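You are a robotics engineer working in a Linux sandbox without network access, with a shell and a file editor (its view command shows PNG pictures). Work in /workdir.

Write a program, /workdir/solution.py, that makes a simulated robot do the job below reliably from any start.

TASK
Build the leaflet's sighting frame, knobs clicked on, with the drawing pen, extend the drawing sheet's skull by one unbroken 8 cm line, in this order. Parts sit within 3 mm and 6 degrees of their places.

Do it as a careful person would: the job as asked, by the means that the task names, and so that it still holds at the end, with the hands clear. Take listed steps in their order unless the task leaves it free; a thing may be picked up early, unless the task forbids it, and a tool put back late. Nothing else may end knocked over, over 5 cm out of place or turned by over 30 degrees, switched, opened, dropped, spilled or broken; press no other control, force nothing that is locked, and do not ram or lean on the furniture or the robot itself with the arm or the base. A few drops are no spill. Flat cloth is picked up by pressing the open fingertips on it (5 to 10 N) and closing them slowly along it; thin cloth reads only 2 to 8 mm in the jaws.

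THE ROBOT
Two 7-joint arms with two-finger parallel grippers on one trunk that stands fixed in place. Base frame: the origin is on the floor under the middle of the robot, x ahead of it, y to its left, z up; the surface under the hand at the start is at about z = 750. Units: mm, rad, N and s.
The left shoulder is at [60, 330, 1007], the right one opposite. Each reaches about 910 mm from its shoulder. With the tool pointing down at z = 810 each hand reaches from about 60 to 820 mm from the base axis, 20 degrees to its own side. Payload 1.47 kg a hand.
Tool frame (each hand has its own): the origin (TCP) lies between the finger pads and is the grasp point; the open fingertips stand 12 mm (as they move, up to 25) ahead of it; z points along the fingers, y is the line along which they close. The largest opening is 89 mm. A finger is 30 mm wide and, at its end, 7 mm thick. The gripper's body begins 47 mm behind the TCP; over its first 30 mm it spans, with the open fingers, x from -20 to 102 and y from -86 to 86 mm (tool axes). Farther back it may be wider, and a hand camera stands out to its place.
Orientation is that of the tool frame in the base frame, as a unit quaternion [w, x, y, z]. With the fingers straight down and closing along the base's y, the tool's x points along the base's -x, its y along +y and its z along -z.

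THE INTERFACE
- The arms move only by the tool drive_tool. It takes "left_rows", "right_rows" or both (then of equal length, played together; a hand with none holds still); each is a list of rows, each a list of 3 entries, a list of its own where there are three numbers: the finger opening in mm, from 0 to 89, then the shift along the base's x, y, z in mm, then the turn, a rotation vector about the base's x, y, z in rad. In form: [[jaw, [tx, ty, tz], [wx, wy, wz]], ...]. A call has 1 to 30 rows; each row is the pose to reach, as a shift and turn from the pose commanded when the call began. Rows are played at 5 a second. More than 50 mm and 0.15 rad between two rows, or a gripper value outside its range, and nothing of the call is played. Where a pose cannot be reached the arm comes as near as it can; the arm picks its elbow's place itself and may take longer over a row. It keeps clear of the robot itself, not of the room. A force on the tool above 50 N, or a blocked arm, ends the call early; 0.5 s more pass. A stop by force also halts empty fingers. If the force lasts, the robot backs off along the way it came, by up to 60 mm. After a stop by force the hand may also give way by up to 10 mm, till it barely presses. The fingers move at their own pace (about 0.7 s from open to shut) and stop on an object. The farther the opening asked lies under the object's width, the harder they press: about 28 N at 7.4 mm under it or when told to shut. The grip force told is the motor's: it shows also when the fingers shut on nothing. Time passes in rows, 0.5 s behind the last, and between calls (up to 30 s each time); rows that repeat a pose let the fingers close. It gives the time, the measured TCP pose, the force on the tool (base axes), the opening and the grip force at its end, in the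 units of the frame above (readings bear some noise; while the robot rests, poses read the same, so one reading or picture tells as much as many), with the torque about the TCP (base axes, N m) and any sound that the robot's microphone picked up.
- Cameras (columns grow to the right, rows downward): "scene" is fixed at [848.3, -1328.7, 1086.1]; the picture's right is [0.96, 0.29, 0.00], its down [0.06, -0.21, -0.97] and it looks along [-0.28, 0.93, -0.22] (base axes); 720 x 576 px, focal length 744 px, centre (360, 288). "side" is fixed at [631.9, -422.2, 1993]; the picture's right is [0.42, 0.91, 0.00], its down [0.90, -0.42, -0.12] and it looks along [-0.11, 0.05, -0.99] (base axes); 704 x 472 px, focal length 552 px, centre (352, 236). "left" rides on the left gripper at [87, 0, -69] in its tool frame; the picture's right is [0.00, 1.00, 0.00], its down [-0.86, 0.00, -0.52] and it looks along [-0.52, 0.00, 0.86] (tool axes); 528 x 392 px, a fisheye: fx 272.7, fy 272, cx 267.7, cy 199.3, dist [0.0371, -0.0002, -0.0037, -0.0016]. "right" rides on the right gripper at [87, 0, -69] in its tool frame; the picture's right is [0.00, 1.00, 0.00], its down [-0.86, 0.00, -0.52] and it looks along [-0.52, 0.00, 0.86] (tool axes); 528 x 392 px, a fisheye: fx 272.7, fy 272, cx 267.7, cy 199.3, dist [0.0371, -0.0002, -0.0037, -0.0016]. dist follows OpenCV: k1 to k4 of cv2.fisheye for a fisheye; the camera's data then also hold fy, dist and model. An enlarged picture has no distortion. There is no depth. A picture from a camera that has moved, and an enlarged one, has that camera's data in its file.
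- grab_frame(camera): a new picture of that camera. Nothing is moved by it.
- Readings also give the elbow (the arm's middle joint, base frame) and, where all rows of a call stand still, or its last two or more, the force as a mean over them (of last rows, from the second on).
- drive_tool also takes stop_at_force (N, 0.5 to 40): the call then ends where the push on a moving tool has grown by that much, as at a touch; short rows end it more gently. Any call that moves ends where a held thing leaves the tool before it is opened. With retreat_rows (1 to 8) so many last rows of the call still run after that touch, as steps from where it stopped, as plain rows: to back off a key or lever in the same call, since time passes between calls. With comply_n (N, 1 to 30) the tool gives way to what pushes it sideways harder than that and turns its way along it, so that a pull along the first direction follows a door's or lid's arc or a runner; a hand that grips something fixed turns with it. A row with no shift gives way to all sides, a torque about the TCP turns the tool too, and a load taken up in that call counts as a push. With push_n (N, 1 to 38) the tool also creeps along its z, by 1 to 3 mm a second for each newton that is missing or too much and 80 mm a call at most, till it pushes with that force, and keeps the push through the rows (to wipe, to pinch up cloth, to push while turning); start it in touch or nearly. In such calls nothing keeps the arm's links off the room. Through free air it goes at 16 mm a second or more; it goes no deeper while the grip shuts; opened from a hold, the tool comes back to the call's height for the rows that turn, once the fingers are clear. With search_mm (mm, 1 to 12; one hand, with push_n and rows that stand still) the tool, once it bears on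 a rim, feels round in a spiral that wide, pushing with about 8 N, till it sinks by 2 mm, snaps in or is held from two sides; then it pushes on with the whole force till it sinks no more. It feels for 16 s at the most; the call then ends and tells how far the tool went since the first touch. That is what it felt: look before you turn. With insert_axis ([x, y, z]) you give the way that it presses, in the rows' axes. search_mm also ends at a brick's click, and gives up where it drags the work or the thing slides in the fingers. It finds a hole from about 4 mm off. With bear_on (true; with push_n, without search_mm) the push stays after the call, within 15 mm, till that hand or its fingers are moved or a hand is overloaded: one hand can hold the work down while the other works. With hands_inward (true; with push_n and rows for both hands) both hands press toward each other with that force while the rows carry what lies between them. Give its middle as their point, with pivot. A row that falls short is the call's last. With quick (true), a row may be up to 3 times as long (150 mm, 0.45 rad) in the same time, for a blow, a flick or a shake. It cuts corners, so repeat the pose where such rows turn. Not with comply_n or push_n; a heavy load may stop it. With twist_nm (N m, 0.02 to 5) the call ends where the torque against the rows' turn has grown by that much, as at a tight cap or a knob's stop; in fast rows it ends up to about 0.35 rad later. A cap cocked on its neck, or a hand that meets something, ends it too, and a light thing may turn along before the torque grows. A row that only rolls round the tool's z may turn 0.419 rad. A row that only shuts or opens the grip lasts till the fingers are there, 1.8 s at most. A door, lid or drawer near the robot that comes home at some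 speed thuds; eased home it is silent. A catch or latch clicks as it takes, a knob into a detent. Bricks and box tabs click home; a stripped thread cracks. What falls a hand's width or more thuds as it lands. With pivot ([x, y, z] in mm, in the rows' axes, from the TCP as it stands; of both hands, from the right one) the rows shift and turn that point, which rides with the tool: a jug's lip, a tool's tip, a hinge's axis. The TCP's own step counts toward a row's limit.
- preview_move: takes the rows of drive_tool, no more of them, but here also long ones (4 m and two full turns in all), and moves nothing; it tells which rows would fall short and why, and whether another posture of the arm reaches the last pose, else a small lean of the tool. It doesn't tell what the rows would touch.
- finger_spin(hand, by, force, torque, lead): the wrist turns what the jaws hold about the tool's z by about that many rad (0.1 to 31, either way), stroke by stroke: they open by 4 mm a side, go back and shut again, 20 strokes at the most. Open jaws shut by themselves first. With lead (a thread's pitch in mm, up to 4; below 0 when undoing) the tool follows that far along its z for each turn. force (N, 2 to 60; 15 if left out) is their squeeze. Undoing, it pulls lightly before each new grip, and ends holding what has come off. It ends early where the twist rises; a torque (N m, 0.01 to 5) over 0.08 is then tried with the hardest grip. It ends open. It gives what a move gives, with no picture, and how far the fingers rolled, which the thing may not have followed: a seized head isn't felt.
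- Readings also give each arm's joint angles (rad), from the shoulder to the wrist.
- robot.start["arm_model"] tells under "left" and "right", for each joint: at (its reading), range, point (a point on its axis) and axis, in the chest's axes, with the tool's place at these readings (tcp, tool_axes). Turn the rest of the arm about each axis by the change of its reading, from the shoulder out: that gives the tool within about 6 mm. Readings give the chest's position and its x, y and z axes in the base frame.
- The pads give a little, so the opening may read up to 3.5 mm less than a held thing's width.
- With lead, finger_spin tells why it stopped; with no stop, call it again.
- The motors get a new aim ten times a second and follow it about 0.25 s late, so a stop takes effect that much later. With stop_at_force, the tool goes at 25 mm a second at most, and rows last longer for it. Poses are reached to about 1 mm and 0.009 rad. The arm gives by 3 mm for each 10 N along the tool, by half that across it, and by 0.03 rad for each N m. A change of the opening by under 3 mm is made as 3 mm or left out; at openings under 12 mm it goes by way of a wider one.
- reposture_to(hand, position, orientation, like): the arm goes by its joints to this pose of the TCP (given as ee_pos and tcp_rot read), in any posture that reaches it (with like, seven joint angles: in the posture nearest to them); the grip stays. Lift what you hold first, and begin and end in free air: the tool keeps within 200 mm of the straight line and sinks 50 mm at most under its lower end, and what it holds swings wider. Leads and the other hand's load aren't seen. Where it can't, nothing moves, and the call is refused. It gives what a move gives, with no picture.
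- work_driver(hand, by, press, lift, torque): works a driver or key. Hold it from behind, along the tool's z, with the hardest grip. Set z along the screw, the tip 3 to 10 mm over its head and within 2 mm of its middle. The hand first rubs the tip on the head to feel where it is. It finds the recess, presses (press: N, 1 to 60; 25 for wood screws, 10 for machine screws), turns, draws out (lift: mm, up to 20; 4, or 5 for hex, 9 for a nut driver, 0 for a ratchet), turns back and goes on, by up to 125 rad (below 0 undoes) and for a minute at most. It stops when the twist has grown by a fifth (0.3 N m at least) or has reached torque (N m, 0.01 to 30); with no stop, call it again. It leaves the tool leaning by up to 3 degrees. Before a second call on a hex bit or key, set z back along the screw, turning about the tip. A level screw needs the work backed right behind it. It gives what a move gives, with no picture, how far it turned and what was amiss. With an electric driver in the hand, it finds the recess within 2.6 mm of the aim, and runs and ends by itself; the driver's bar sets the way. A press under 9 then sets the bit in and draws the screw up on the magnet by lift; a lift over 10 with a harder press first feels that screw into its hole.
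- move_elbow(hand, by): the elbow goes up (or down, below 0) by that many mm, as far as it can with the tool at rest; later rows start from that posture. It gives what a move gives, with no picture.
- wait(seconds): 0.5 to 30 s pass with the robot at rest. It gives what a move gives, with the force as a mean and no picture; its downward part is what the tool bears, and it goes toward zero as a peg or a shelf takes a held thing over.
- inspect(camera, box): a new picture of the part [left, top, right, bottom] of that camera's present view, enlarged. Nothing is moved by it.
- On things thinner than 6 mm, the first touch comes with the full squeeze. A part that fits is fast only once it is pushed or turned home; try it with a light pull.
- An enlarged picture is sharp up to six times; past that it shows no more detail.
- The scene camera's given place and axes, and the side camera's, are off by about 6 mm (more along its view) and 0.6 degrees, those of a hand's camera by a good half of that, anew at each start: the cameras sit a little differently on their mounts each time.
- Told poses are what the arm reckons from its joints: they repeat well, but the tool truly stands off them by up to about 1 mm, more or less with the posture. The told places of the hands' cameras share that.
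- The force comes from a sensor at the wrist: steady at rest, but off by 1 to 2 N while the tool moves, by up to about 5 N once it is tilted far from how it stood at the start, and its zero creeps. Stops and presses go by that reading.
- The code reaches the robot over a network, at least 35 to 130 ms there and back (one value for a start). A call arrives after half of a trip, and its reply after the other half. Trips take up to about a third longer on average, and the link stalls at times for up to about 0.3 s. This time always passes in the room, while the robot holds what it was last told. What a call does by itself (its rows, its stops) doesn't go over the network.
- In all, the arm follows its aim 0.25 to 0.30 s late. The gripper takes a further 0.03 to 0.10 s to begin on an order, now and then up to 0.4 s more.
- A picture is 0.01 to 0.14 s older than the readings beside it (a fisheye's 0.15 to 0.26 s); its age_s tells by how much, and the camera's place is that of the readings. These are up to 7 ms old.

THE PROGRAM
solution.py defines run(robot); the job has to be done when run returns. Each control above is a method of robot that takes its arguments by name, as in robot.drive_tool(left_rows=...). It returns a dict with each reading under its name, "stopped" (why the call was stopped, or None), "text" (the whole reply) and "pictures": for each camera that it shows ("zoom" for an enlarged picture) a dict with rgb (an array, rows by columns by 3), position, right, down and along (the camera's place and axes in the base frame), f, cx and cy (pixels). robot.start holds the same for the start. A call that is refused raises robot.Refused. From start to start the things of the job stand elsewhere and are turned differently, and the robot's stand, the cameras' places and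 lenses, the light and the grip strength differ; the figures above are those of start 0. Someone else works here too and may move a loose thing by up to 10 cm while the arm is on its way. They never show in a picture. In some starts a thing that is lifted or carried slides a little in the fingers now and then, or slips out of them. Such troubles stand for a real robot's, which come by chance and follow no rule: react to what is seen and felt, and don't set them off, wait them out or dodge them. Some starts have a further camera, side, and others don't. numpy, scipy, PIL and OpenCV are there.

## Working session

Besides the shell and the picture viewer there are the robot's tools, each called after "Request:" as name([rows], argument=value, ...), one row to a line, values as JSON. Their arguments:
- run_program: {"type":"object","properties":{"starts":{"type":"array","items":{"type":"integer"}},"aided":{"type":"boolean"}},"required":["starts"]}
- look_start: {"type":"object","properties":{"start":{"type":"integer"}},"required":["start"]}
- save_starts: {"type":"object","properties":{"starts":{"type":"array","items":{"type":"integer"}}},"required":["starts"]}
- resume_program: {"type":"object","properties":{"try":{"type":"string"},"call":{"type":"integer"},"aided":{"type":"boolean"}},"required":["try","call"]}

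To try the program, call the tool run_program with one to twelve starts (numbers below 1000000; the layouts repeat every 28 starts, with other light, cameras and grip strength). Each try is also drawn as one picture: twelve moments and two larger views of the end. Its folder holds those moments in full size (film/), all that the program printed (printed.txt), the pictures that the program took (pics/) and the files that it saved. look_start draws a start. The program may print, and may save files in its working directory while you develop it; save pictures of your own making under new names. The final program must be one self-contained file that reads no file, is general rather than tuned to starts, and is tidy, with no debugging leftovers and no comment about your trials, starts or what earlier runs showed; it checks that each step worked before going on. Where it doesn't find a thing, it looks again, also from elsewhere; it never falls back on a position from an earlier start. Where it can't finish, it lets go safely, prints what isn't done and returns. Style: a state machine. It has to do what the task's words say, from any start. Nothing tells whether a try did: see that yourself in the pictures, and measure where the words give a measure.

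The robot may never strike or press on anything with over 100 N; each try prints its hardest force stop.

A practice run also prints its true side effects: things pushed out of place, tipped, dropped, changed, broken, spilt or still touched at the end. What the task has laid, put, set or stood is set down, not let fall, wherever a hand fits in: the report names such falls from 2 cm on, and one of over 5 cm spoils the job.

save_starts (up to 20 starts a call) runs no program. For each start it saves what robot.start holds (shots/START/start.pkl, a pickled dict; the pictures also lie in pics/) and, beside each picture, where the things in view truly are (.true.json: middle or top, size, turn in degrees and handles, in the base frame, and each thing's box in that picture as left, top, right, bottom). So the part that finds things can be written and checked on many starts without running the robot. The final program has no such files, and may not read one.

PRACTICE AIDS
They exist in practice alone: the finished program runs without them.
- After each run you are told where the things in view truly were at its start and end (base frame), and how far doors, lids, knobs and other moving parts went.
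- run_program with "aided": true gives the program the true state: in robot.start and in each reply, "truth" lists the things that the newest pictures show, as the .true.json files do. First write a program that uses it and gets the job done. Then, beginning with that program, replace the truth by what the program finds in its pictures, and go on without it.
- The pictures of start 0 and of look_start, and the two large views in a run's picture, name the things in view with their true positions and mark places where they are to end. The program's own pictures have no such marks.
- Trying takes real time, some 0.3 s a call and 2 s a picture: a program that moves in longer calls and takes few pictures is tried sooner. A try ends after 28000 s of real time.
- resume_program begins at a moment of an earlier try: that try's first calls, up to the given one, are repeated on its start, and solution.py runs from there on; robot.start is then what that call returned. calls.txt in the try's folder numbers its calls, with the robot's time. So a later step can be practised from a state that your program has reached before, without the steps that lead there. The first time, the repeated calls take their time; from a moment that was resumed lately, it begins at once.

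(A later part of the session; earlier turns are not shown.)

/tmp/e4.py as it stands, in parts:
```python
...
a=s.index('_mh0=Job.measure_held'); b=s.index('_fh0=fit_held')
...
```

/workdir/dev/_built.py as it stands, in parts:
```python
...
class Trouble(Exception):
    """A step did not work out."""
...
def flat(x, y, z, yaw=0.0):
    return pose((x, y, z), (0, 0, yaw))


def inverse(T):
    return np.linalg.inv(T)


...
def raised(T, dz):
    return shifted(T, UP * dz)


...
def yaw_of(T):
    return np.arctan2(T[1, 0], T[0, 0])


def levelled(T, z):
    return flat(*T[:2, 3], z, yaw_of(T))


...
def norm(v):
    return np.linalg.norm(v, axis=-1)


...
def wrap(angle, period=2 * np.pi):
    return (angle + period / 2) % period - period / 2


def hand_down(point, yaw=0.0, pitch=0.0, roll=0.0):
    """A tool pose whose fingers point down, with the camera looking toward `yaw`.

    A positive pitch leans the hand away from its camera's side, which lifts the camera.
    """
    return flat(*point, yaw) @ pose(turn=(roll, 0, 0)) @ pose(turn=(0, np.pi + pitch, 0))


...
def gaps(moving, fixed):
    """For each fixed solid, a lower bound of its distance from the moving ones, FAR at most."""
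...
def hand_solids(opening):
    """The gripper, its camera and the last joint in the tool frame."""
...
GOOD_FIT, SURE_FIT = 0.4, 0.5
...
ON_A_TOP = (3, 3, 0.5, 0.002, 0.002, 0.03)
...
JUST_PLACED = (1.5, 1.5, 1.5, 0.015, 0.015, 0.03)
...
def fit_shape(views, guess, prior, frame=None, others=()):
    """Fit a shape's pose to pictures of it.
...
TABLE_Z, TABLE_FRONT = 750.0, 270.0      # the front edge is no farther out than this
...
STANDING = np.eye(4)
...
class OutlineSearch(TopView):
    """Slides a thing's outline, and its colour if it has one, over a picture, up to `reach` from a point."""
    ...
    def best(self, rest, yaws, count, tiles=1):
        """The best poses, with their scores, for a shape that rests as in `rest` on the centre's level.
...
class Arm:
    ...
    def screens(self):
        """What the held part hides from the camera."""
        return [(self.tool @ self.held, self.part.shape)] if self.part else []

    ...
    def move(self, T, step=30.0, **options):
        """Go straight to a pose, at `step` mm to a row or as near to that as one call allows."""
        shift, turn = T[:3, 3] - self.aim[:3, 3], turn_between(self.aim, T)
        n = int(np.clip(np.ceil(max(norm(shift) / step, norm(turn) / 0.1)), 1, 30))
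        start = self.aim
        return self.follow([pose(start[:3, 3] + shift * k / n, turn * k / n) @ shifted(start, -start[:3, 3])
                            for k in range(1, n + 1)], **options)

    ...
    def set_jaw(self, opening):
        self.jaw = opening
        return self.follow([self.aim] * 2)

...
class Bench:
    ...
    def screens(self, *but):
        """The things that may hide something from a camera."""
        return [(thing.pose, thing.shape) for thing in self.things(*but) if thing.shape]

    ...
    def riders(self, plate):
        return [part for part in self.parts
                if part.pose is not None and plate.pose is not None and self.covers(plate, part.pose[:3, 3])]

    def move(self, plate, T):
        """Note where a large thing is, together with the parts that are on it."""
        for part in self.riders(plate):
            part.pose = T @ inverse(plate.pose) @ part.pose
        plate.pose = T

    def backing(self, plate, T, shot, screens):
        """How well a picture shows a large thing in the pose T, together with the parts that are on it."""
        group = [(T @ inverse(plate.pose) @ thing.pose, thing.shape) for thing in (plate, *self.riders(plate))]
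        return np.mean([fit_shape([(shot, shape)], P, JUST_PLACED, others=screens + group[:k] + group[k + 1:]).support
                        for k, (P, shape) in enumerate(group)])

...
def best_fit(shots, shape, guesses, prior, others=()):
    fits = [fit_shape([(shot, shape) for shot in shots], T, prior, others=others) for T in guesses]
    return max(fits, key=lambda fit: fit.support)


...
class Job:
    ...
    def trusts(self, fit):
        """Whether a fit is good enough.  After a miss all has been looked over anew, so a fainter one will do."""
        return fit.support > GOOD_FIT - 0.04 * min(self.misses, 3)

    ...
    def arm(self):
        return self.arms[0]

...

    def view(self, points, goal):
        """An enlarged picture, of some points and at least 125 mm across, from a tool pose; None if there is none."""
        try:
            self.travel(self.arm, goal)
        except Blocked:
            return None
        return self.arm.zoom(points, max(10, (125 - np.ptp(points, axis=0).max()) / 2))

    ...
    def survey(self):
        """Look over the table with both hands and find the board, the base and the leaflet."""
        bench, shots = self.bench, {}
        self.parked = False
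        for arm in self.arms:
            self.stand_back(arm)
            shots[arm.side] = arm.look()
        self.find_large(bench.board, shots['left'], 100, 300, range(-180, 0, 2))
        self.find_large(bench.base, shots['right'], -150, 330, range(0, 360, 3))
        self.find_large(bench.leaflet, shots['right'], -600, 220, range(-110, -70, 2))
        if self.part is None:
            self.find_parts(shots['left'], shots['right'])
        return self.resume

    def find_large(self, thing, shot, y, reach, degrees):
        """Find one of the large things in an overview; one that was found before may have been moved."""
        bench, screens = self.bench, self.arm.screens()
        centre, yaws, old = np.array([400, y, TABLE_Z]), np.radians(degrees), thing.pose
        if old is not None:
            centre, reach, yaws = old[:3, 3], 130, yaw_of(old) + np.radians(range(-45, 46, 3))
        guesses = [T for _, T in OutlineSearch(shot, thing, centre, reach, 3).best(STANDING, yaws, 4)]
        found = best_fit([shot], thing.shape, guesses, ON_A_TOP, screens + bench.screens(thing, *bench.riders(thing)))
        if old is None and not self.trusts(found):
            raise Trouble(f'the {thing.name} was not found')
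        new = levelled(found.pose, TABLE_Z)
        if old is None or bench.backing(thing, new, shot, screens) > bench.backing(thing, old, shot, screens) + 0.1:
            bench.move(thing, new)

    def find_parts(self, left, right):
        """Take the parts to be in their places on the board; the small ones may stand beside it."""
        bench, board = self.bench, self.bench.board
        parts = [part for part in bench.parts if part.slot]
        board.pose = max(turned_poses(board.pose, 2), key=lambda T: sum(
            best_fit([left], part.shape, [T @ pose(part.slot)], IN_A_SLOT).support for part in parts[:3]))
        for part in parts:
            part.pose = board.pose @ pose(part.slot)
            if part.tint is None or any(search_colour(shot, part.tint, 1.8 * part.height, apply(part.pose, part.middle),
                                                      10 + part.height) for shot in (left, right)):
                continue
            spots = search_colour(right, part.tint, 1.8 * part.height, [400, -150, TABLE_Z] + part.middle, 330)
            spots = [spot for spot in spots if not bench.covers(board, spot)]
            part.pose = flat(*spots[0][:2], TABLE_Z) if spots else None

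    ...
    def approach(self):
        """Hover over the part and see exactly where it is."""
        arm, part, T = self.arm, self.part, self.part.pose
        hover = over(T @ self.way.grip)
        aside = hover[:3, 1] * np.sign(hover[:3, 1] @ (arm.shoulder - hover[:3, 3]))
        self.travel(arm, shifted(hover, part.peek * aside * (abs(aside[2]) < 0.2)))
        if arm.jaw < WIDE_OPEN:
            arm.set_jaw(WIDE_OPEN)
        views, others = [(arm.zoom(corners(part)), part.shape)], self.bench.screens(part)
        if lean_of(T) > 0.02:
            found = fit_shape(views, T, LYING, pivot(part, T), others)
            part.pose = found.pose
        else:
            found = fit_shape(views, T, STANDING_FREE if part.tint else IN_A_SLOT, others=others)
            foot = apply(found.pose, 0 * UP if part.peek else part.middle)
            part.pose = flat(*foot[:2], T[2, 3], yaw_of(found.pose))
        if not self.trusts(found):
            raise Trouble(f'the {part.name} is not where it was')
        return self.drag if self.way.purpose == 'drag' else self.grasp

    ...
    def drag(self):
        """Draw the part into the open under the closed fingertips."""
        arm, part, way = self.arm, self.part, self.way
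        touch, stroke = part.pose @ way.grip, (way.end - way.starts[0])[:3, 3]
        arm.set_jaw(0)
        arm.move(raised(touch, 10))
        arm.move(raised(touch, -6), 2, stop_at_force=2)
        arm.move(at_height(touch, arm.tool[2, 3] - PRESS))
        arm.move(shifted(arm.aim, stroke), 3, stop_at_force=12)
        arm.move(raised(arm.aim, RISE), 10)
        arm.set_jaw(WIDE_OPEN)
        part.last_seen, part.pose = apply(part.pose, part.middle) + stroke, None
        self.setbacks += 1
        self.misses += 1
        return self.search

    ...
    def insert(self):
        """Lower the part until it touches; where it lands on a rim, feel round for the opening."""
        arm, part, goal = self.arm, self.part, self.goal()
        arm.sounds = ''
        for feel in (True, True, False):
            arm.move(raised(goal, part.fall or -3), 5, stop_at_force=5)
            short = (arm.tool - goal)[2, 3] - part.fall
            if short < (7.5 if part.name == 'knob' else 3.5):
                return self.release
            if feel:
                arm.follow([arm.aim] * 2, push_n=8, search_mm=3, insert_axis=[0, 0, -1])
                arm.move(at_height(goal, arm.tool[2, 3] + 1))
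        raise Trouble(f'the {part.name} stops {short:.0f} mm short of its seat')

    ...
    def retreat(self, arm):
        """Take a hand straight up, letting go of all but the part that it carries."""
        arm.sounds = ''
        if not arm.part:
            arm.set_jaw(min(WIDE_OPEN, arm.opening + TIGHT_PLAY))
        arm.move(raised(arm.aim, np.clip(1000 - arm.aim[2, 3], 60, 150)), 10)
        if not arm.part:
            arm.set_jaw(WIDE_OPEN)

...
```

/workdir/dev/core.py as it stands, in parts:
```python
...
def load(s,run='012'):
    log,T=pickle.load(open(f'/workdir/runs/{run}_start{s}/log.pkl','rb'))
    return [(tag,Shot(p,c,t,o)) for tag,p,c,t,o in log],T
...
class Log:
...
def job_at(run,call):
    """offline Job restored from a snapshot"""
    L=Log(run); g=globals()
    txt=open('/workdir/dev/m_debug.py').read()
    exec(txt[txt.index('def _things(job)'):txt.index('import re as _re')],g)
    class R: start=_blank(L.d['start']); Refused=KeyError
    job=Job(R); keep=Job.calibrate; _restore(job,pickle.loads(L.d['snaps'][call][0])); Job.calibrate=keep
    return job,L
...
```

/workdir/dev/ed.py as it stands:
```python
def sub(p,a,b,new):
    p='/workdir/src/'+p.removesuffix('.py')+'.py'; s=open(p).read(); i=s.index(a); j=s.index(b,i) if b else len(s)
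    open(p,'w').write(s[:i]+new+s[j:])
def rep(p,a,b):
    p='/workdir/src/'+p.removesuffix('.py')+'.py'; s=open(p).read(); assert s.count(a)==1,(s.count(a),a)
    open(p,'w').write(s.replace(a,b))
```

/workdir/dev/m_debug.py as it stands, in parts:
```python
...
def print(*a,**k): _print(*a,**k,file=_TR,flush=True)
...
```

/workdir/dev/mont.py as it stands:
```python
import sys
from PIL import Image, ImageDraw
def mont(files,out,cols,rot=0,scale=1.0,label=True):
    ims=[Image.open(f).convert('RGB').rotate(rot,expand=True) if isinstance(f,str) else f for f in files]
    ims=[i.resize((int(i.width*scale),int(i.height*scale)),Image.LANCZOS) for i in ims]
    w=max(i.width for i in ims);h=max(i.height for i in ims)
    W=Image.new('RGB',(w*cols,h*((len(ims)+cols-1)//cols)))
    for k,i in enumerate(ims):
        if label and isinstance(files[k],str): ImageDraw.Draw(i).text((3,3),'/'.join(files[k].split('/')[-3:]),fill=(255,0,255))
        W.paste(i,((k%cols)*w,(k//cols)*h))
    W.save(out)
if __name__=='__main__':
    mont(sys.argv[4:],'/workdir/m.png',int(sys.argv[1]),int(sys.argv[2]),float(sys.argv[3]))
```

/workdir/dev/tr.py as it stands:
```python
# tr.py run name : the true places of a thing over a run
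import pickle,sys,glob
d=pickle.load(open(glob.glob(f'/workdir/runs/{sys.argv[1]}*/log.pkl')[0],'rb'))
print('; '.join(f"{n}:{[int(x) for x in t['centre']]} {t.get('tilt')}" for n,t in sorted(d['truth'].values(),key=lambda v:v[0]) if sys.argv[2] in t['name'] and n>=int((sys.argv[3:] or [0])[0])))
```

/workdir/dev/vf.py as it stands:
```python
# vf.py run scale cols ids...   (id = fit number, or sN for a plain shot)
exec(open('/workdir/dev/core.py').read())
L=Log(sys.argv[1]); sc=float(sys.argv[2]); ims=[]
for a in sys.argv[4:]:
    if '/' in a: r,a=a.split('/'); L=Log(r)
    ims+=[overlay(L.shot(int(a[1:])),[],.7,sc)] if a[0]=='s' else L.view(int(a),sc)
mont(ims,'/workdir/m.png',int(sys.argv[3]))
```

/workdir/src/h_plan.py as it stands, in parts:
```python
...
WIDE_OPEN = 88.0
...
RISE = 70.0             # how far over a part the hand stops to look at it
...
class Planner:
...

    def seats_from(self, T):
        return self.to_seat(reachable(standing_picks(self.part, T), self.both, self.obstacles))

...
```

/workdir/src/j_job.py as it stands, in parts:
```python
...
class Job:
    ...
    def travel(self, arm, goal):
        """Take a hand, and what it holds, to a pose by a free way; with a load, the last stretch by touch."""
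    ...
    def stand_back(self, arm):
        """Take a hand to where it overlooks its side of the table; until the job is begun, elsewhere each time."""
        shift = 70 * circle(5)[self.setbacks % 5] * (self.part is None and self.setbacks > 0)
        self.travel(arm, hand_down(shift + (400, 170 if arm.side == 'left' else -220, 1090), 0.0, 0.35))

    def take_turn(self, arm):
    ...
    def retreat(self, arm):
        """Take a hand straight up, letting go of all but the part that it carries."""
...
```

```bash
cd /workdir; cat dev/evsv.py; sed -n '/^GOOD_FIT/,/^def fit_shape/p' src/c_fit.py | head -90; sed -n '/^def fit_shape/,$p' src/c_fit.py
```

```text
# first survey, offline, against the logged result
exec(open('/workdir/dev/core.py').read())
import resource
for d in sorted(x for r in sys.argv[1:] for x in glob.glob(f'/workdir/runs/{r}*')):
    run=os.path.basename(d)
    if not os.path.exists(d+'/log.pkl'): continue
    L=Log(run); c=[c for c,sn in L.d['snaps'].items() if pickle.loads(sn[0])['state']=='resume'][0]
    ref,_=job_at(run,c); ids=[i for i,r in enumerate(L.raw) if r[5].strip()=='survey'][:2]
    job=Job(ref.robot); job.stand_back=lambda arm:None
    for a,i in zip(job.arms,ids): a.look=lambda i=i:L.shot(i)
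    t=time.process_time(); job.survey()
    print(run,[round(float(norm((a.pose-b.pose)[:3,3])),1) for a,b in zip(job.bench.things(),ref.bench.things())][2:],'%.0fs'%(time.process_time()-t),resource.getrusage(0).ru_maxrss//1024,flush=True)
GOOD_FIT, SURE_FIT = 0.4, 0.5

# How far a pose may be off, along and about the axes, when it is fitted anew.
ON_A_TOP = (3, 3, 0.5, 0.002, 0.002, 0.03)
AS_IT_WAS = (2, 2, 0.2, 0.001, 0.001, 0.015)
IN_A_SLOT = (2, 2, 0.3, 0.025, 0.005, 0.02)
STANDING_FREE = (5, 5, 0.3, 0, 0, 0)
LYING = (2, 2, 0.5, 0.01, 0.01, 0.02)
JUST_PLACED = (1.5, 1.5, 1.5, 0.015, 0.015, 0.03)
LEANING = (1, 1, 0.3, 0.003, 0.003, 0.01)
ANYHOW = (2.5, 2.5, 8, 0.1, 0.1, 0.05)
IN_THE_JAWS = (1.5, 0.15, 3, 0.0012, 0.02, 0.0012)
SWUNG = (3, 0.3, 3, 0.003, 0.04, 0.003)
PRISED = (2, 0.2, 2, 0.05, 0.02, 0.05)
SLID_DOWN = (0.2, 0.15, 3, 0.0012, 0.004, 0.0012)


class EdgeProfiles:
    """Brightness steps across a shape's expected edges, in a set of pictures."""

    SMOOTH = 1.0         # px
    WEAKEST = 1.6        # grey levels per px

    def __init__(self, views, T, frame, spread, others):
        rows = [self._locate(shot, shape, T, frame, others) for shot, shape in views]
        self.count = sum(len(row[0]) for row in rows)
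        self.in_view = np.mean([row[4] for row in rows])
        if self.count < 8:
            return
        self.slope = np.vstack([row[3] for row in rows])
        self.half = int(np.clip(3 * np.percentile(norm(self.slope * spread), 90), 8, 130))
        steps = [self._steps(shot, shot.hues if shape.vivid and shot.scale(T) < 2.5 else shot.smooth, *row[:3])
                 for (shot, shape), row in zip(views, rows) if len(row[0])]
        self._find_peaks(np.vstack(steps))

    @staticmethod
    def _locate(shot, shape, T, frame, others):
        """Pixels, normals, polarity and pose derivative of the edge points in view, and their share."""
        points, along, dark = shape.edges(apply(inverse(T), shot.eye))
        points, along, dark = apply(T, points), along @ T[:3, :3].T, dark @ T[:3, :3].T
        pixels = shot.project(points)
        tangent = shot.project(points + 0.05 * along) - pixels
        scale = shot.picture['f'] / norm(points - shot.eye)
        seen = shot.inside(pixels, 6) if shape.on_hand else shot.sees(points, others)
        keep = seen & (norm(tangent) > 0.01 * scale)
        points, pixels, dark = points[keep], pixels[keep], dark[keep]
        normal = unit(tangent[keep]) @ [[0, 1], [-1, 0]]

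        def across(step):
            return np.sum((shot.project(points + 0.01 * step) - pixels) * normal, axis=1) * 100

        axes = frame[:3, :3].T
        slope = [across(axis) for axis in axes]
        slope += [100 * across(np.cross(axis, points - frame[:3, 3]) / 100) for axis in axes]
        return pixels, normal, np.sign(across(dark)), np.column_stack(slope), seen.sum() / max(1, len(seen))

    def _steps(self, shot, image, pixels, normal, polarity):
        offsets = np.arange(-self.half, self.half + 1)
        line = pixels[:, None] + normal[:, None] * offsets[:, None]
        tangent = (normal @ [[0, -1], [1, 0]])[:, None]
        colours = np.mean([shot.sample(line + k * tangent, image) for k in (-3, -1.5, 0, 1.5, 3)], 0)
        change = gaussian_filter1d(colours, self.SMOOTH, axis=1, order=1)
        steps = norm(change) / np.sqrt(3)
        steps[change.sum(2) * polarity[:, None] > 0] = 0
        return steps * shot.inside(line)

    def _find_peaks(self, steps):
        """For every place on every profile: where the nearest step is, and how clear."""
        left, mid, right = steps[:, :-2], steps[:, 1:-1], steps[:, 2:]
        rival = cv2.dilate(steps.astype(np.float32), np.ones((1, 9)))[:, 1:-1]
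        peak = (mid > left) & (mid >= right) & (mid > self.WEAKEST) & (mid > 0.5 * rival)
        index = np.arange(mid.shape[1])
        exact = index + 0.5 * (left - right) / np.minimum(left - 2 * mid + right, -1e-6)
        before = np.maximum.accumulate(np.where(peak, index, -999), axis=1)
        after = np.minimum.accumulate(np.where(peak, index, 999)[:, ::-1], axis=1)[:, ::-1]
        nearest = np.where(index - before < after - index, before, after)
        none = np.abs(nearest) == 999
        nearest[none] = 0
        self.offset = np.take_along_axis(exact, nearest, 1) - (self.half - 1)
        height = np.take_along_axis(mid, nearest, 1)
        self.clarity = np.where(none, 0, height / (height + 2.0))

    def match(self, moves, width):
        """Target offsets and their weights, for each of several trial moves of the shape."""
        expected = moves @ self.slope.T
        column = np.clip(np.rint(expected).astype(int) + self.half - 1, 0, 2 * self.half - 2)
        row = np.arange(self.count)
        target = self.offset[row, column]
        return target, self.clarity[row, column] * np.exp(-0.5 * ((target - expected) / width) ** 2)

def fit_shape(views, guess, prior, frame=None, others=()):
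    """Fit a shape's pose to pictures of it.

    `views` lists (shot, shape), with None for a shot that could not be had.  `prior` is how far the guess may be
    off along and about the axes of `frame` (the guess's own by default).  `others` lists (pose, shape) of things
    in the way.
    """
    views = [(shot, shape) for shot, shape in views if shot]
    if not views:
        return Fit(guess)
    frame = guess if frame is None else frame
    prior = np.maximum(np.asarray(prior, float), 1e-5)
    total, found = np.zeros(6), Fit(guess)
    for share in (1.0, 0.25, 0.05):
        profiles = EdgeProfiles(views, found.pose, frame, prior * share, others)
        if profiles.count < 8:
            return Fit(guess)
        move, support = profiles.solve(prior * share, prior, total)
        total += move
        found = Fit(frame @ pose(move[:3], move[3:]) @ inverse(frame) @ found.pose, support.mean(),
                    profiles.weakest(support), profiles.in_view)
    return found
```

```bash
cd /workdir; export OMP_NUM_THREADS=1 OPENBLAS_NUM_THREADS=1; cat > dev/evs2.py <<'E'
# later surveys: backing of the true pose against that of false guesses
exec(open('/workdir/dev/core.py').read())
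LAY=pickle.load(open('/workdir/dev/lay28.pkl','rb'))
def parts(b,plate,T,shot,screens):
    group=[(T@inverse(plate.pose)@t.pose,t.shape) for t in (plate,*b.riders(plate))]
    return [(f.support,f.in_view) for f in (fit_shape([(shot,sh)],P,JUST_PLACED,others=screens+group[:k]+group[k+1:]) for k,(P,sh) in enumerate(group))]
out=[]
ds=sorted(x for r in sys.argv[2:] for x in glob.glob(f'/workdir/runs/{r}*'))[int(sys.argv[1])::2]
for d in ds:
    run=os.path.basename(d)
    if not os.path.exists(d+'/log.pkl'): continue
    L=Log(run); st={c:[pickle.loads(x)['state'] for x in sn] for c,sn in L.d['snaps'].items()}
    sv=[c for c in st if st[c][0]=='survey'][1:4 if run!='046_start90' else 2]
    for c in sv:
        rs=[k for k in st if k>c and st[k][0]=='resume']
        if not rs: continue
        job,_=job_at(run,c); after,_=job_at(run,rs[0]); b=job.bench
        if b.base.pose is None: continue
        ids=[i for i,r in enumerate(L.raw) if c<r[4]<=rs[0] and r[5].startswith('survey')]
        if len(ids)!=2: continue
        shots={a.side:L.shot(i) for a,i in zip(job.arms,ids)}; screens=after.arm.screens()
        for t,side in ((b.board,'left'),(b.base,'right'),(b.leaflet,'right')):
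            shot=shots[side]; old=t.pose
            gs=[T for _,T in OutlineSearch(shot,t,old[:3,3],130,3).best(STANDING,yaw_of(old)+np.radians(range(-45,46,3)),4)]
            fs=[fit_shape([(shot,t.shape)],T,ON_A_TOP,others=screens+b.screens(t,*b.riders(t))) for T in gs]
            other=shots['left' if side=='right' else 'right']
            rec=dict(run=run,c=c,name=t.name,held=after.arm.part and after.arm.part.name+after.arm.side[0],old=parts(b,t,old,shot,screens),old2=parts(b,t,old,other,screens),
                gs=[(norm((f.pose-old)[:3,3])+100*abs(wrap(yaw_of(f.pose)-yaw_of(old))),f.support,f.in_view,parts(b,t,levelled(f.pose,750),shot,screens),parts(b,t,levelled(f.pose,750),other,screens)) for f in fs])
            out.append(rec)
pickle.dump(out,open(f'/tmp/sv{sys.argv[1]}.pkl','wb'))
E
(python dev/evs2.py 0 044 045 046 > /tmp/s0.txt 2>&1 &); timeout 560 python dev/evs2.py 1 044 045 046 2>&1 | tail; cat /tmp/s0.txt; ls -la /tmp/sv*
```

```text
-rw-r--r-- 1 agent agent 59643 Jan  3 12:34 /tmp/sv1.pkl
```

```bash
cd /workdir; sleep 20; cat > /tmp/a.py <<'E'
import pickle,numpy as np
R=sum((pickle.load(open(f'/tmp/sv{k}.pkl','rb')) for k in (0,1)),[])
def mean(p): return np.mean([s for s,v in p])
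def wm(p,e=0.15): return sum(s*v for s,v in p)/(sum(v for s,v in p)+e)
print(len(R))
for name in('board','base','leaflet'):
  for lab,f in (('mean',lambda a,b:mean(a)),('wm',lambda a,b:wm(a)),('both',lambda a,b:wm(a+b))):
    rs=[r for r in R if r['name']==name]
    t=np.array([f(r['old'],r['old2']) for r in rs]); w=np.array([max([f(g[3],g[4]) for g in r['gs'] if g[0]>12],default=0) for r in rs])
    print(name,lab,'true',np.percentile(t,[0,5,25,50]).round(2),'false',np.percentile(w,[50,90,97,100]).round(2),'margin',np.sort(t-w)[:5].round(2),[rs[k]['run'][4:]+':'+str(rs[k]['c']) for k in np.argsort(t-w)[:2]],'found',np.mean([min(g[0] for g in r['gs'])<8 for r in rs]).round(2))
E
python /tmp/a.py
```

```text
Traceback (most recent call last):
  File "/tmp/a.py", line 2, in <module>
    R=sum((pickle.load(open(f'/tmp/sv{k}.pkl','rb')) for k in (0,1)),[])
  File "/tmp/a.py", line 2, in <genexpr>
    R=sum((pickle.load(open(f'/tmp/sv{k}.pkl','rb')) for k in (0,1)),[])
                       ~~~~^^^^^^^^^^^^^^^^^^^^^^^^
FileNotFoundError: [Errno 2] No such file or directory: '/tmp/sv0.pkl'
```

```bash
cd /workdir; while pgrep -f evs2.py >/dev/null; do sleep 5; done; cat /tmp/s0.txt; python /tmp/a.py
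```

```text
114
board mean true [0.62 0.66 0.69 0.72] false [0.4  0.57 0.6  0.62] margin [0.22 0.22 0.23 0.23 0.24] ['start75:363', 'start74:490'] found 1.0
board wm true [0.58 0.65 0.68 0.7 ] false [0.38 0.49 0.51 0.54] margin [0.19 0.2  0.2  0.21 0.22] ['start75:363', 'start78:409'] found 1.0
board both true [0.6  0.65 0.67 0.69] false [0.36 0.46 0.47 0.49] margin [0.19 0.21 0.22 0.23 0.23] ['start75:363', 'start78:409'] found 1.0
base mean true [0.4  0.42 0.52 0.57] false [0.33 0.4  0.42 0.51] margin [0.05 0.06 0.08 0.08 0.09] ['start74:490', 'start59:334'] found 0.66
base wm true [0.46 0.52 0.54 0.58] false [0.3  0.39 0.46 0.51] margin [0.11 0.12 0.13 0.14 0.14] ['start76:137', 'start74:127'] found 0.66
base both true [0.55 0.58 0.6  0.62] false [0.35 0.51 0.51 0.54] margin [0.07 0.08 0.09 0.11 0.12] ['start74:490', 'start74:127'] found 0.66
leaflet mean true [0.59 0.61 0.71 0.74] false [0.59 0.69 0.72 0.73] margin [-0.12 -0.11 -0.11  0.05  0.09] ['start74:546', 'start74:490'] found 0.97
leaflet wm true [0.48 0.49 0.57 0.6 ] false [0.46 0.54 0.58 0.59] margin [-0.1  -0.09 -0.09  0.04  0.08] ['start74:546', 'start74:490'] found 0.97
leaflet both true [0.53 0.54 0.6  0.62] false [0.49 0.54 0.61 0.62] margin [-0.08 -0.08 -0.07  0.04  0.08] ['start74:546', 'start74:490'] found 0.97
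```

```bash
cd /workdir; export OMP_NUM_THREADS=1 OPENBLAS_NUM_THREADS=1; rm -f m.png; python dev/vf.py 046_start90 1.5 2 149 154; python dev/tr.py 045_start74 leaflet;  python dev/tr.py 046_start74 leaflet; for r in runs/04[456]*; do python dev/tr.py ${r#runs/} leaflet | grep ";" | sed "s|^|$r |"; done
```

```text
860:[364, -570, 883] 0
439:[364, -570, 883] 0
runs/045_start72 354:[422, -616, 883] 0; 470:[423, -630, 883] 0
runs/046_start86 407:[418, -531, 883] 0; 409:[407, -542, 883] 0; 501:[399, -540, 883] 0
```

View /workdir/m.png

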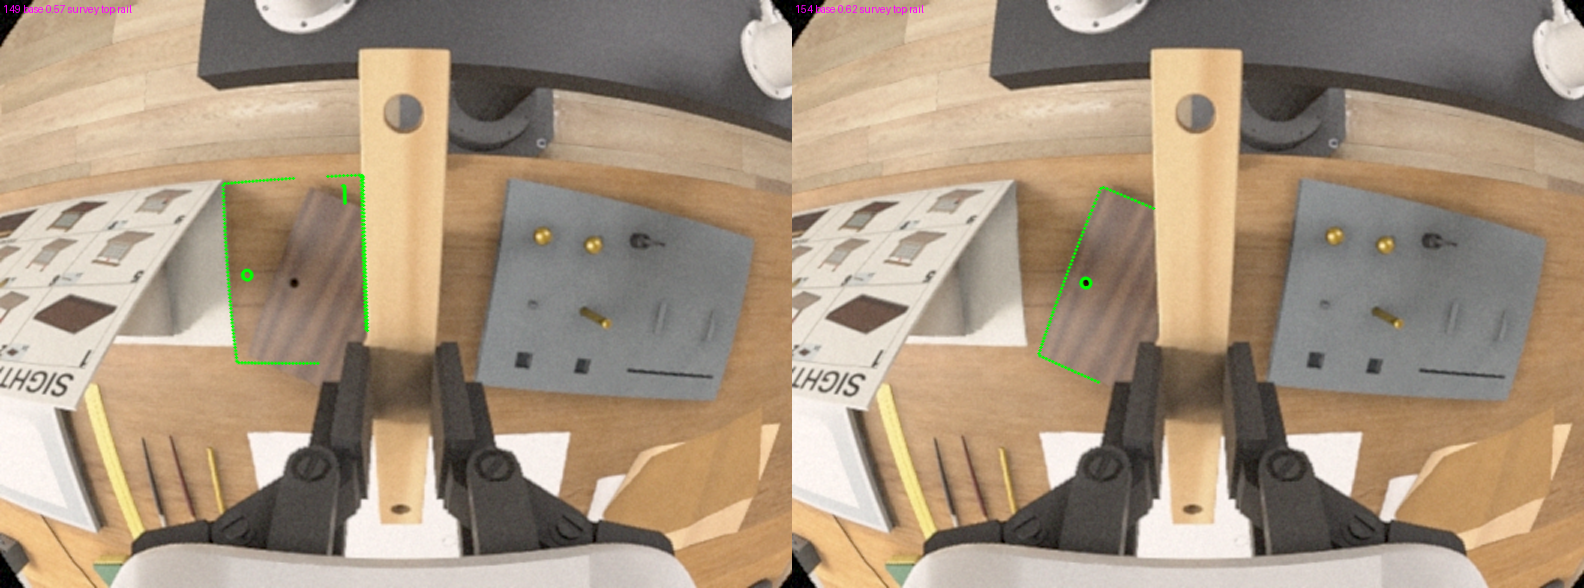

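```bash
cd /workdir; export OMP_NUM_THREADS=1 OPENBLAS_NUM_THREADS=1; cat > /tmp/e.py <<'E'
import sys; sys.path.insert(0,'/workdir/dev')
from ed import *
sub('g_bench','    def backing','    def seat','''    def backing(self, plate, T, shots, screens):
        """How well pictures show a large thing in the pose T and the parts on it, as far as these are in view."""
        group = [(T @ inverse(plate.pose) @ thing.pose, thing.shape) for thing in (plate, *self.riders(plate))]
        fits = [best_fit(shots, shape, [P], JUST_PLACED, screens + group[:k] + group[k + 1:])
                for k, (P, shape) in enumerate(group)]
        return sum(fit.support * fit.in_view for fit in fits) / (sum(fit.in_view for fit in fits) + 0.1)

''')
sub('j_job','''        self.find_large(bench.board, shots['left']''','    def find_parts','''        if self.part is None:
            self.find_large(bench.board, shots['left'], 100, 300, range(-180, 0, 2))
            self.find_large(bench.base, shots['right'], -150, 330, range(0, 360, 3))
            self.find_large(bench.leaflet, shots['right'], -600, 220, range(-110, -70, 2))
            self.find_parts(shots['left'], shots['right'])
        else:
            for thing in (bench.board, bench.base, bench.leaflet):
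                self.find_again(thing, list(shots.values()))
        return self.resume

    def find_large(self, thing, shot, y, reach, degrees):
        """Find one of the large things in an overview, unless an earlier one has shown it."""
        if thing.pose is None:
            search = OutlineSearch(shot, thing, np.array([400, y, TABLE_Z]), reach, 3)
            guesses = [T for _, T in search.best(STANDING, np.radians(degrees), 4)]
            found = best_fit([shot], thing.shape, guesses, ON_A_TOP, self.bench.screens())
            if not self.trusts(found):
                raise Trouble(f'the {thing.name} was not found')
            thing.pose = levelled(found.pose, TABLE_Z)

    def find_again(self, thing, shots):
        """Follow a large thing if the overviews show it, with the parts on it, clearly better in another place."""
        bench, screens, old = self.bench, self.arm.screens(), thing.pose
        yaws, others = yaw_of(old) + np.radians(range(-45, 46, 3)), screens + bench.screens(thing, *bench.riders(thing))
        places = [levelled(best_fit(shots, thing.shape, [T], ON_A_TOP, others).pose, TABLE_Z)
                  for shot in shots for _, T in OutlineSearch(shot, thing, old[:3, 3], 130, 3).best(STANDING, yaws, 5)]
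        bench.move(thing, max([old, *places], key=lambda T: bench.backing(thing, T, shots, screens) + 0.1 * (T is old)))

''')
rep('j_job','''            arm.move(raised(goal, part.fall or -3), 5, stop_at_force=5)
''','''            touched = arm.move(raised(goal, part.fall or -3), 5, stop_at_force=5)
            if not (touched or part.fall or arm.move(raised(goal, -9), 1, stop_at_force=2)):
                raise Trouble(f'the {part.name} meets no seat')
''')
rep('j_job','''    def view(self, points, goal):''','''    def open_wide(self, arm):
        """Open the jaws, out of the camera's way, as far as there is room beside and above them."""
        obstacles = self.bench.obstacles()

        def room(opening):
            return gaps([raised(arm.aim, dz) @ hand_solids(opening) for dz in range(0, 151, 15)], obstacles)

        needed = np.minimum(room(arm.jaw), 3)
        free = [opening for opening in np.arange(WIDE_OPEN, arm.jaw + 3, -10) if np.all(room(opening) >= needed)]
        if free:
            arm.set_jaw(free[0])

    def view(self, points, goal):''')
rep('j_job','''        if arm.jaw < WIDE_OPEN:
            arm.set_jaw(WIDE_OPEN)
''','''        self.open_wide(arm)
''')
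rep('j_job','''        arm.move(raised(arm.aim, RISE), 10)
        arm.set_jaw(WIDE_OPEN)
''','''        arm.move(raised(arm.aim, RISE), 10)
        self.open_wide(arm)
''')
rep('j_job','''        arm.set_jaw(WIDE_OPEN)
        shot = ''','''        self.open_wide(arm)
        shot = ''')
rep('j_job','''        if not arm.part:
            arm.set_jaw(WIDE_OPEN)
''','''        if not arm.part:
            self.open_wide(arm)
''')
E
python /tmp/e.py; grep -n "WIDE_OPEN" src/*.py; sed -n '/^class OutlineSearch/,/^def search_colour/p' src/e_search.py
cat > dev/evs2.py <<'E'
# later surveys: does find_again keep a right pose, and mend a wrong one?  evs2.py half runs...
exec(open('/workdir/dev/core.py').read())
rng=np.random.default_rng(0)
ds=sorted(x for r in sys.argv[2:] for x in glob.glob(f'/workdir/runs/{r}*'))[int(sys.argv[1])::2]
for d in ds:
    run=os.path.basename(d)
    if not os.path.exists(d+'/log.pkl'): continue
    L=Log(run); st={c:[pickle.loads(x)['state'] for x in sn] for c,sn in L.d['snaps'].items()}
    sv=[c for c in st if st[c][0]=='survey'][1:]; sv=[c for c in sv if c<=273][-2:] if run=='046_start90' else sv[::max(1,len(sv)//2)][:3]
    for c in sv:
        rs=[k for k in st if k>c and st[k][0]=='resume']
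        if not rs: continue
        job,_=job_at(run,c); after,_=job_at(run,rs[0]); b=job.bench
        ids=[i for i,r in enumerate(L.raw) if c<r[4]<=rs[0] and r[5].startswith('survey')]
        if job.part is None or len(ids)!=2: continue
        shots=[L.shot(i) for i in ids]; job.arms=after.arms; out=[]; t0=time.time()
        for t in (b.board,b.base,b.leaflet):
            true=t.pose; err=lambda:round(norm((t.pose-true)[:3,3])+100*abs(wrap(yaw_of(t.pose)-yaw_of(true))))
            riders=[(p,p.pose) for p in b.parts]
            job.find_again(t,shots); e=[err()]
            if t is b.base:
                b.move(t,true@flat(*rng.uniform(-50,50,2),0,rng.uniform(-.4,.4))); job.find_again(t,shots); e.append(err())
            t.pose=true
            for p,T in riders: p.pose=T
            out.append(e)
        print(run,c,after.arm.part and after.arm.part.name,out,round(time.time()-t0),flush=True)
E
(python dev/evs2.py 0 045 046 > /tmp/s0.txt 2>&1 &); timeout 570 python dev/evs2.py 1 045 046 2>&1 | tail -40; cat /tmp/s0.txt
```

```text
src/h_plan.py:5:WIDE_OPEN = 88.0
src/h_plan.py:58:        T, cost = easiest(arm, poses, inverse(arm.mount), 0, WIDE_OPEN, obstacles)
src/j_job.py:99:        free = [opening for opening in np.arange(WIDE_OPEN, arm.jaw + 3, -10) if np.all(room(opening) >= needed)]
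src/j_job.py:662:            arm.set_jaw(min(WIDE_OPEN, arm.opening + TIGHT_PLAY))
class OutlineSearch(TopView):
    """Slides a thing's outline, and its colour if it has one, over a picture, up to `reach` from a point."""

    DIRECTIONS = 12

    def __init__(self, shot, thing, centre, reach, cell):
        super().__init__(shot, centre, reach + 1.3 * max(norm(thing.shape.points)) + 8 * cell, cell)
        self.thing, self.centre, self.steps = thing, centre, int(reach / cell)
        self.core = thing.lattice((-0.45, 0.45)) if thing.colour else np.zeros((0, 3))
        self.planes = {}

    def plane(self, z):
        """For each direction, how clearly the colour changes that way and not across; last, its likeness.  In %."""
        if z not in self.planes:
            colours, seen = self.colours(z)
            logs = cv2.GaussianBlur(np.log(colours + 10), (0, 0), 1.2)
            dx, dy = (np.gradient(logs, axis=k) for k in (1, 0))
            xx, xy, yy = (dx * dx).sum(2), (dx * dy).sum(2), (dy * dy).sum(2)
            change = np.array([np.sqrt(np.abs(x * x * xx + 2 * x * y * xy + y * y * yy))
                               for x, y, _ in circle(2 * self.DIRECTIONS)[:self.DIRECTIONS].tolist()])
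            change = np.maximum(change - np.roll(change, self.DIRECTIONS // 2, axis=0), 0)
            layers = [*change / (change + 0.05), likeness(colours, self.thing.colour or STEEL)]
            self.planes[z] = np.rint(100 * np.where(seen, layers, np.float32(0.2))).astype(np.uint8)
        return self.planes[z]

    def scores(self, T, rows, columns):
        """How well the picture shows the thing when its pose T is shifted by these many cells."""
        eye = self.shot.eye - self.cell * np.array([columns.mean(), rows.mean(), 0])
        points, along, _ = self.thing.shape.edges(apply(inverse(T), eye))
        pick = slice(None, None, max(1, len(points) // 60))
        across = np.cross(along[pick] @ T[:3, :3].T, apply(T, points[pick]) - eye)
        layers = np.rint(np.arctan2(across[:, 1], across[:, 0]) / np.pi * self.DIRECTIONS).astype(int)
        layers = [*layers % self.DIRECTIONS, *[-1] * len(self.core)]
        points = apply(T, np.vstack([points[pick], self.core]))
        ray, levels = points - eye, np.round(points[:, 2] / 4) * 4
        spots = points + ray * ((levels - points[:, 2]) / ray[:, 2])[:, None]
        firsts = np.rint((spots - self.centre)[:, :2] / self.cell).astype(int) + self.half + (columns[0], rows[0])
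        cuts = [self.plane(z)[k, j:j + len(rows), i:i + len(columns)] for z, k, (i, j) in zip(levels, layers, firsts)]
        outline, core = cuts[:len(across)], cuts[len(across):]
        match = np.mean(outline, 0) / 100 if outline else np.zeros((len(rows), len(columns)))
        return match * (np.sqrt(np.mean(core, 0) / 100) if core else 1)

    def best(self, rest, yaws, count, tiles=1):
        """The best poses, with their scores, for a shape that rests as in `rest` on the centre's level.

        A tall shape looks different across the picture and needs more than one tile.
        """
        poses = [flat(*self.centre, yaw) @ rest for yaw in yaws]
        bands = np.array_split(np.arange(-self.steps, self.steps + 1), tiles)
        scores = np.array([np.block([[self.scores(T, rows, columns) for columns in bands] for rows in bands])
                           for T in poses])
        top = scores.max(0)
        peaks = np.argwhere(top == cv2.dilate(top, np.ones((9, 9))))
        return [(top[j, i], shifted(poses[scores[:, j, i].argmax()], [*(np.array([i, j]) - self.steps) * self.cell, 0]))
                for j, i in peaks[np.argsort(-top[tuple(peaks.T)])[:count]]]


def search_colour(shot, tint, size, around, reach, count=4):
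045_start75 98 bottom rail [[0], [0, 3], [0]] 32
045_start75 363 None [[0], [0, 1], [0]] 34
045_start77 331 peep sight [[0], [0, 2], [0]] 39
045_start77 419 drawing pen [[0], [0, 2], [0]] 38
045_start81 113 bottom rail [[0], [0, 1], [0]] 33
045_start81 300 bottom rail [[0], [0, 1], [0]] 32
045_start81 509 bottom rail [[0], [0, 1], [0]] 36
046_start81 80 post [[0], [0, 1], [0]] 37
046_start89 312 peep sight [[0], [0, 3], [0]] 32
046_start93 90 None [[0], [0, 1], [0]] 45
045_start72 86 None [[0], [0, 1], [0]] 36
045_start74 127 None [[0], [0, 3], [0]] 30
045_start74 605 drawing pen [[0], [0, 2], [0]] 35
045_start76 137 grid pane [[0], [0, 0], [0]] 30
045_start76 176 grid pane [[0], [0, 1], [0]] 35
045_start76 248 None [[0], [0, 2], [0]] 42
045_start78 55 post [[0], [0, 1], [0]] 44
045_start78 133 None [[0], [0, 2], [0]] 38
045_start78 409 peep sight [[0], [0, 2], [0]] 35
```

```bash
cd /workdir; export OMP_NUM_THREADS=1 OPENBLAS_NUM_THREADS=1; cat > /tmp/e.py <<'E'
import sys; sys.path.insert(0,'/workdir/dev')
from ed import *
rep('j_job','''        yaws, others = yaw_of(old)''','''        if self.misses < 2 and bench.backing(thing, old, shots, screens) > SURE_FIT:
            return
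        yaws, others = yaw_of(old)''')
rep('j_job','''        self.travel(arm, hand_down(shift + (400, 170 if arm.side == 'left' else -220, 1090), 0.0, 0.35))
''','''        goal = hand_down(shift + (400, 170 if arm.side == 'left' else -220, 1090), 0.0, 0.35)
        try:
            self.travel(arm, goal)
        except Blocked:
            self.retreat(arm)
            self.travel(arm, goal)
''')
E
python /tmp/e.py; sleep 200; tail -n +10 /tmp/s0.txt; sed -n '/def retreat/,/def resume/p' src/j_job.py
```

```text
045_start82 346 None [[0], [0, 1], [0]] 45
046_start84 57 post [[0], [0, 1], [0]] 37
046_start84 318 None [[0], [0, 1], [0]] 38
046_start86 259 None [[0], [0, 1], [0]] 45
046_start86 353 None [[0], [0, 30], [0]] 45
    def retreat(self, arm):
        """Take a hand straight up, letting go of all but the part that it carries."""
        arm.sounds = ''
        if not arm.part:
            arm.set_jaw(min(WIDE_OPEN, arm.opening + TIGHT_PLAY))
        arm.move(raised(arm.aim, np.clip(1000 - arm.aim[2, 3], 60, 150)), 10)
        if not arm.part:
            self.open_wide(arm)

    def resume(self):
```

```bash
cd /workdir; grep -m1 -B6 -A16 "CRASH" runs/046_start90/trace.txt | cut -c1-200; dev/pb 046_start90 324 1200 'r12|way |!!' 170 | head -70
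```

```text
      fit#284 leaflet s=0.78/0.6 d=[1.1 -0.3 1.2] r=[-44 -14 -1] at=[390.8 -628.7 751.2]
  == resume top rail @535
  == choose top rail @535
  == search top rail @535
      guess#285 r150 ev=0.44 s=0.51 v=0.7 tone=0.68 at=[601.0 -350.9 759.8] tilt=91 true [391.0, -285.0, 777.0] tilt 0
      guess#286 r150 ev=0.41 s=0.53 v=1.0 tone=0.48 at=[445.8 -242.1 779.1] tilt=90 true [391.0, -285.0, 777.0] tilt 0
  !! CRASH                ~~~~~~~~~~~^^^^^^^^^^^^^^^^^^
  File "solution.py", line 836, in scores
    match = np.mean(outline, 0) / 100 if outline else np.zeros((len(rows), len(columns)))
            ~~~~~~~^^^^^^^^^^^^
    return _methods._mean(a, axis=axis, dtype=dtype,
           ~~~~~~~~~~~~~~^^^^^^^^^^^^^^^^^^^^^^^^^^^
                          out=out, **kwargs)
                          ^^^^^^^^^^^^^^^^^^
    arr = asanyarray(a)
ValueError: setting an array element with a sequence. The requested array has an inhomogeneous shape after 1 dimensions. The detected shape was (72,) + inhomogeneous part.

Setback: setting an array element with a sequence. The requested array has an inhomogeneous shape after 1 dimensions. The detected shape was (72,) + inhomogeneous part.
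  == recover top rail @574
    576 t1342 drive r n14 j88 [0.0 0.0 130.8]  -> [598.9 -320.6 1000.1] F[-1.1 -0.2 -1.0] w87.7 g0  
  == survey top rail @577
 guess#203 r12 ev=0.32 s=0.36 v=0.7 tone=0.75 at=[502.8 -266.6 782.0] tilt=89 true [391.0, -285.0, 777.0] tilt 0
 guess#204 r12 ev=0.43 s=0.54 v=1.0 tone=0.87 at=[367.4 -222.4 836.5] tilt=74 true [391.0, -285.0, 777.0] tilt 0
 guess#208 r12 ev=0.51 s=0.62 v=1.0 tone=0.54 at=[444.7 -237.7 783.7] tilt=91 true [391.0, -285.0, 777.0] tilt 0
 guess#209 r12 ev=0.54 s=0.54 v=1.0 tone=0.92 at=[434.4 -233.6 781.4] tilt=91 true [391.0, -285.0, 777.0] tilt 0
 way present left cost 2.9 lean 0.35 from [432 -238 783] tilt 89 to [400 0 960] 1s
 !! TROUBLE the fingers met something beside the top rail
 guess#246 r12 ev=0.45 s=0.45 v=0.9 tone=0.85 at=[438.6 -237.1 807.0] tilt=88 true [391.0, -285.0, 777.0] tilt 0
 guess#248 r12 ev=0.52 s=0.52 v=1.0 tone=1.00 at=[441.7 -237.7 780.9] tilt=91 true [391.0, -285.0, 777.0] tilt 0
 guess#249 r12 ev=0.50 s=0.50 v=1.0 tone=0.98 at=[457.4 -244.0 780.0] tilt=91 true [391.0, -285.0, 777.0] tilt 0
 way present left cost 3.2 lean 0.35 from [440 -242 782] tilt 89 to [400 0 960] 2s
 !! TROUBLE the fingers met something beside the top rail
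 !! CRASH ~~~~~~~~~~~^^^^^^^^^^^^^^^^^^
 guess#322 r12 ev=0.47 s=0.58 v=0.7 tone=0.97 at=[406.3 -280.4 851.7] tilt=90 true [391.0, -285.0, 777.0] tilt 0
 guess#324 r12 ev=0.35 s=0.55 v=0.8 tone=0.93 at=[383.3 -295.2 799.2] tilt=83 true [391.0, -285.0, 777.0] tilt 0
 guess#327 r12 ev=0.47 s=0.55 v=1.0 tone=0.56 at=[441.0 -242.3 782.4] tilt=96 true [391.0, -285.0, 777.0] tilt 0
 guess#328 r12 ev=0.27 s=0.50 v=1.0 tone=0.59 at=[478.9 -251.8 786.4] tilt=98 true [391.0, -285.0, 777.0] tilt 0
 guess#330 r12 ev=0.56 s=0.56 v=0.9 tone=0.99 at=[362.6 -294.3 826.1] tilt=88 true [391.0, -285.0, 777.0] tilt 0
 !! TROUBLE there is no way to take the top rail
 guess#368 r12 ev=0.41 s=0.41 v=0.8 tone=0.95 at=[436.0 -288.9 866.8] tilt=91 true [391.0, -285.0, 777.0] tilt 0
 guess#369 r12 ev=0.42 s=0.42 v=1.0 tone=0.99 at=[445.2 -235.1 790.5] tilt=91 true [391.0, -285.0, 777.0] tilt 0
 guess#370 r12 ev=0.25 s=0.33 v=0.8 tone=0.78 at=[283.3 -326.1 757.6] tilt=99 true [391.0, -285.0, 777.0] tilt 0
 guess#374 r12 ev=0.38 s=0.40 v=1.0 tone=0.64 at=[454.9 -237.4 811.8] tilt=92 true [391.0, -285.0, 777.0] tilt 0
 guess#375 r12 ev=0.55 s=0.55 v=0.9 tone=0.99 at=[444.3 -238.8 781.0] tilt=91 true [391.0, -285.0, 777.0] tilt 0
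 guess#376 r12 ev=0.41 s=0.56 v=1.0 tone=0.64 at=[426.2 -233.9 779.4] tilt=109 true [391.0, -285.0, 777.0] tilt 0
 way present left cost 3.4 lean 0.35 from [442 -243 782] tilt 89 to [400 0 960] 1s
 !! TROUBLE the fingers met something beside the top rail
 guess#413 r12 ev=0.34 s=0.72 v=0.6 tone=0.97 at=[382.8 -280.4 824.3] tilt=89 true [391.0, -286.0, 777.0] tilt 0
 !! CRASH ~~~~~~~~~~~^^^^^^^^^^^^^^^^^^
 guess#451 r12 ev=0.46 s=0.51 v=0.9 tone=0.96 at=[397.7 -295.6 797.4] tilt=100 true [391.0, -286.0, 777.0] tilt 0
 guess#452 r12 ev=0.56 s=0.56 v=0.8 tone=0.92 at=[378.4 -295.6 799.4] tilt=83 true [391.0, -286.0, 777.0] tilt 0
 guess#453 r12 ev=0.24 s=0.52 v=1.0 tone=0.83 at=[369.1 -219.6 838.5] tilt=70 true [391.0, -286.0, 777.0] tilt 0
 !! TROUBLE there is no way to take the top rail
 guess#489 r12 ev=0.36 s=0.38 v=1.0 tone=0.70 at=[448.3 -237.3 813.2] tilt=93 true [391.0, -286.0, 777.0] tilt 0
 guess#490 r12 ev=0.43 s=0.43 v=0.8 tone=0.95 at=[426.6 -289.3 857.3] tilt=91 true [391.0, -286.0, 777.0] tilt 0
 guess#492 r12 ev=0.33 s=0.40 v=0.8 tone=0.64 at=[372.8 -293.0 799.0] tilt=88 true [391.0, -286.0, 777.0] tilt 0
 guess#495 r12 ev=0.35 s=0.42 v=1.0 tone=0.60 at=[452.5 -243.2 778.4] tilt=60 true [391.0, -286.0, 777.0] tilt 0
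 guess#496 r12 ev=0.51 s=0.68 v=1.0 tone=0.44 at=[468.0 -254.6 762.7] tilt=91 true [391.0, -286.0, 777.0] tilt 0
 way present right cost 5.2 lean 0.35 from [466 -259 763] tilt 89 to [400 0 960] 1s
 !! TROUBLE the fingers met something beside the top rail
 guess#534 r12 ev=0.17 s=0.44 v=1.0 tone=0.20 at=[423.8 -271.7 852.0] tilt=91 true [391.0, -286.0, 777.0] tilt 0
 guess#537 r12 ev=0.61 s=0.61 v=1.0 tone=0.98 at=[443.8 -238.8 782.7] tilt=91 true [391.0, -286.0, 777.0] tilt 0
 guess#538 r12 ev=0.51 s=0.58 v=1.0 tone=0.58 at=[470.9 -250.6 783.0] tilt=92 true [391.0, -286.0, 777.0] tilt 0
 way present left cost 3.3 lean 0.35 from [446 -234 782] tilt 91 to [400 130 900] 1s
 !! TROUBLE the fingers met something beside the top rail
 guess#575 r12 ev=0.16 s=0.18 v=0.8 tone=0.57 at=[545.8 -292.7 839.0] tilt=88 true [391.0, -286.0, 777.0] tilt 0
 guess#577 r12 ev=0.54 s=0.54 v=1.0 tone=0.93 at=[408.1 -294.9 796.1] tilt=81 true [391.0, -286.0, 777.0] tilt 0
 !! TROUBLE there is no way to take the top rail
 guess#614 r12 ev=0.29 s=0.48 v=0.8 tone=0.96 at=[435.6 -290.6 814.8] tilt=89 true [391.0, -286.0, 777.0] tilt 0
 guess#615 r12 ev=0.42 s=0.46 v=1.0 tone=0.61 at=[442.2 -242.2 790.1] tilt=88 true [391.0, -286.0, 777.0] tilt 0
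 guess#619 r12 ev=0.43 s=0.43 v=0.9 tone=0.96 at=[439.8 -289.2 867.6] tilt=91 true [391.0, -286.0, 777.0] tilt 0
 guess#620 r12 ev=0.42 s=0.44 v=0.8 tone=0.97 at=[453.9 -289.6 861.0] tilt=92 true [391.0, -286.0, 777.0] tilt 0
 guess#624 r12 ev=0.48 s=0.56 v=1.0 tone=0.57 at=[427.9 -236.8 773.2] tilt=91 true [391.0, -286.0, 777.0] tilt 0
 guess#625 r12 ev=0.25 s=0.41 v=1.0 tone=0.62 at=[431.9 -240.3 770.0] tilt=14 true [391.0, -286.0, 777.0] tilt 0
 guess#628 r12 ev=0.10 s=0.14 v=0.8 tone=0.48 at=[552.8 -283.5 843.2] tilt=63 true [391.0, -286.0, 777.0] tilt 0
 guess#631 r12 ev=0.11 s=0.43 v=1.0 tone=0.19 at=[474.9 239.5 787.4] tilt=89 true [391.0, -286.0, 777.0] tilt 0
 guess#632 r12 ev=0.15 s=0.40 v=1.0 tone=0.34 at=[477.9 240.5 832.1] tilt=89 true [391.0, -286.0, 777.0] tilt 0
 guess#635 r12 ev=0.25 s=0.27 v=1.0 tone=0.81 at=[745.4 421.4 776.9] tilt=103 true [391.0, -286.0, 777.0] tilt 0
 guess#638 r12 ev=0.08 s=0.11 v=0.8 tone=0.85 at=[709.6 486.2 829.7] tilt=63 true [391.0, -286.0, 777.0] tilt 0
```

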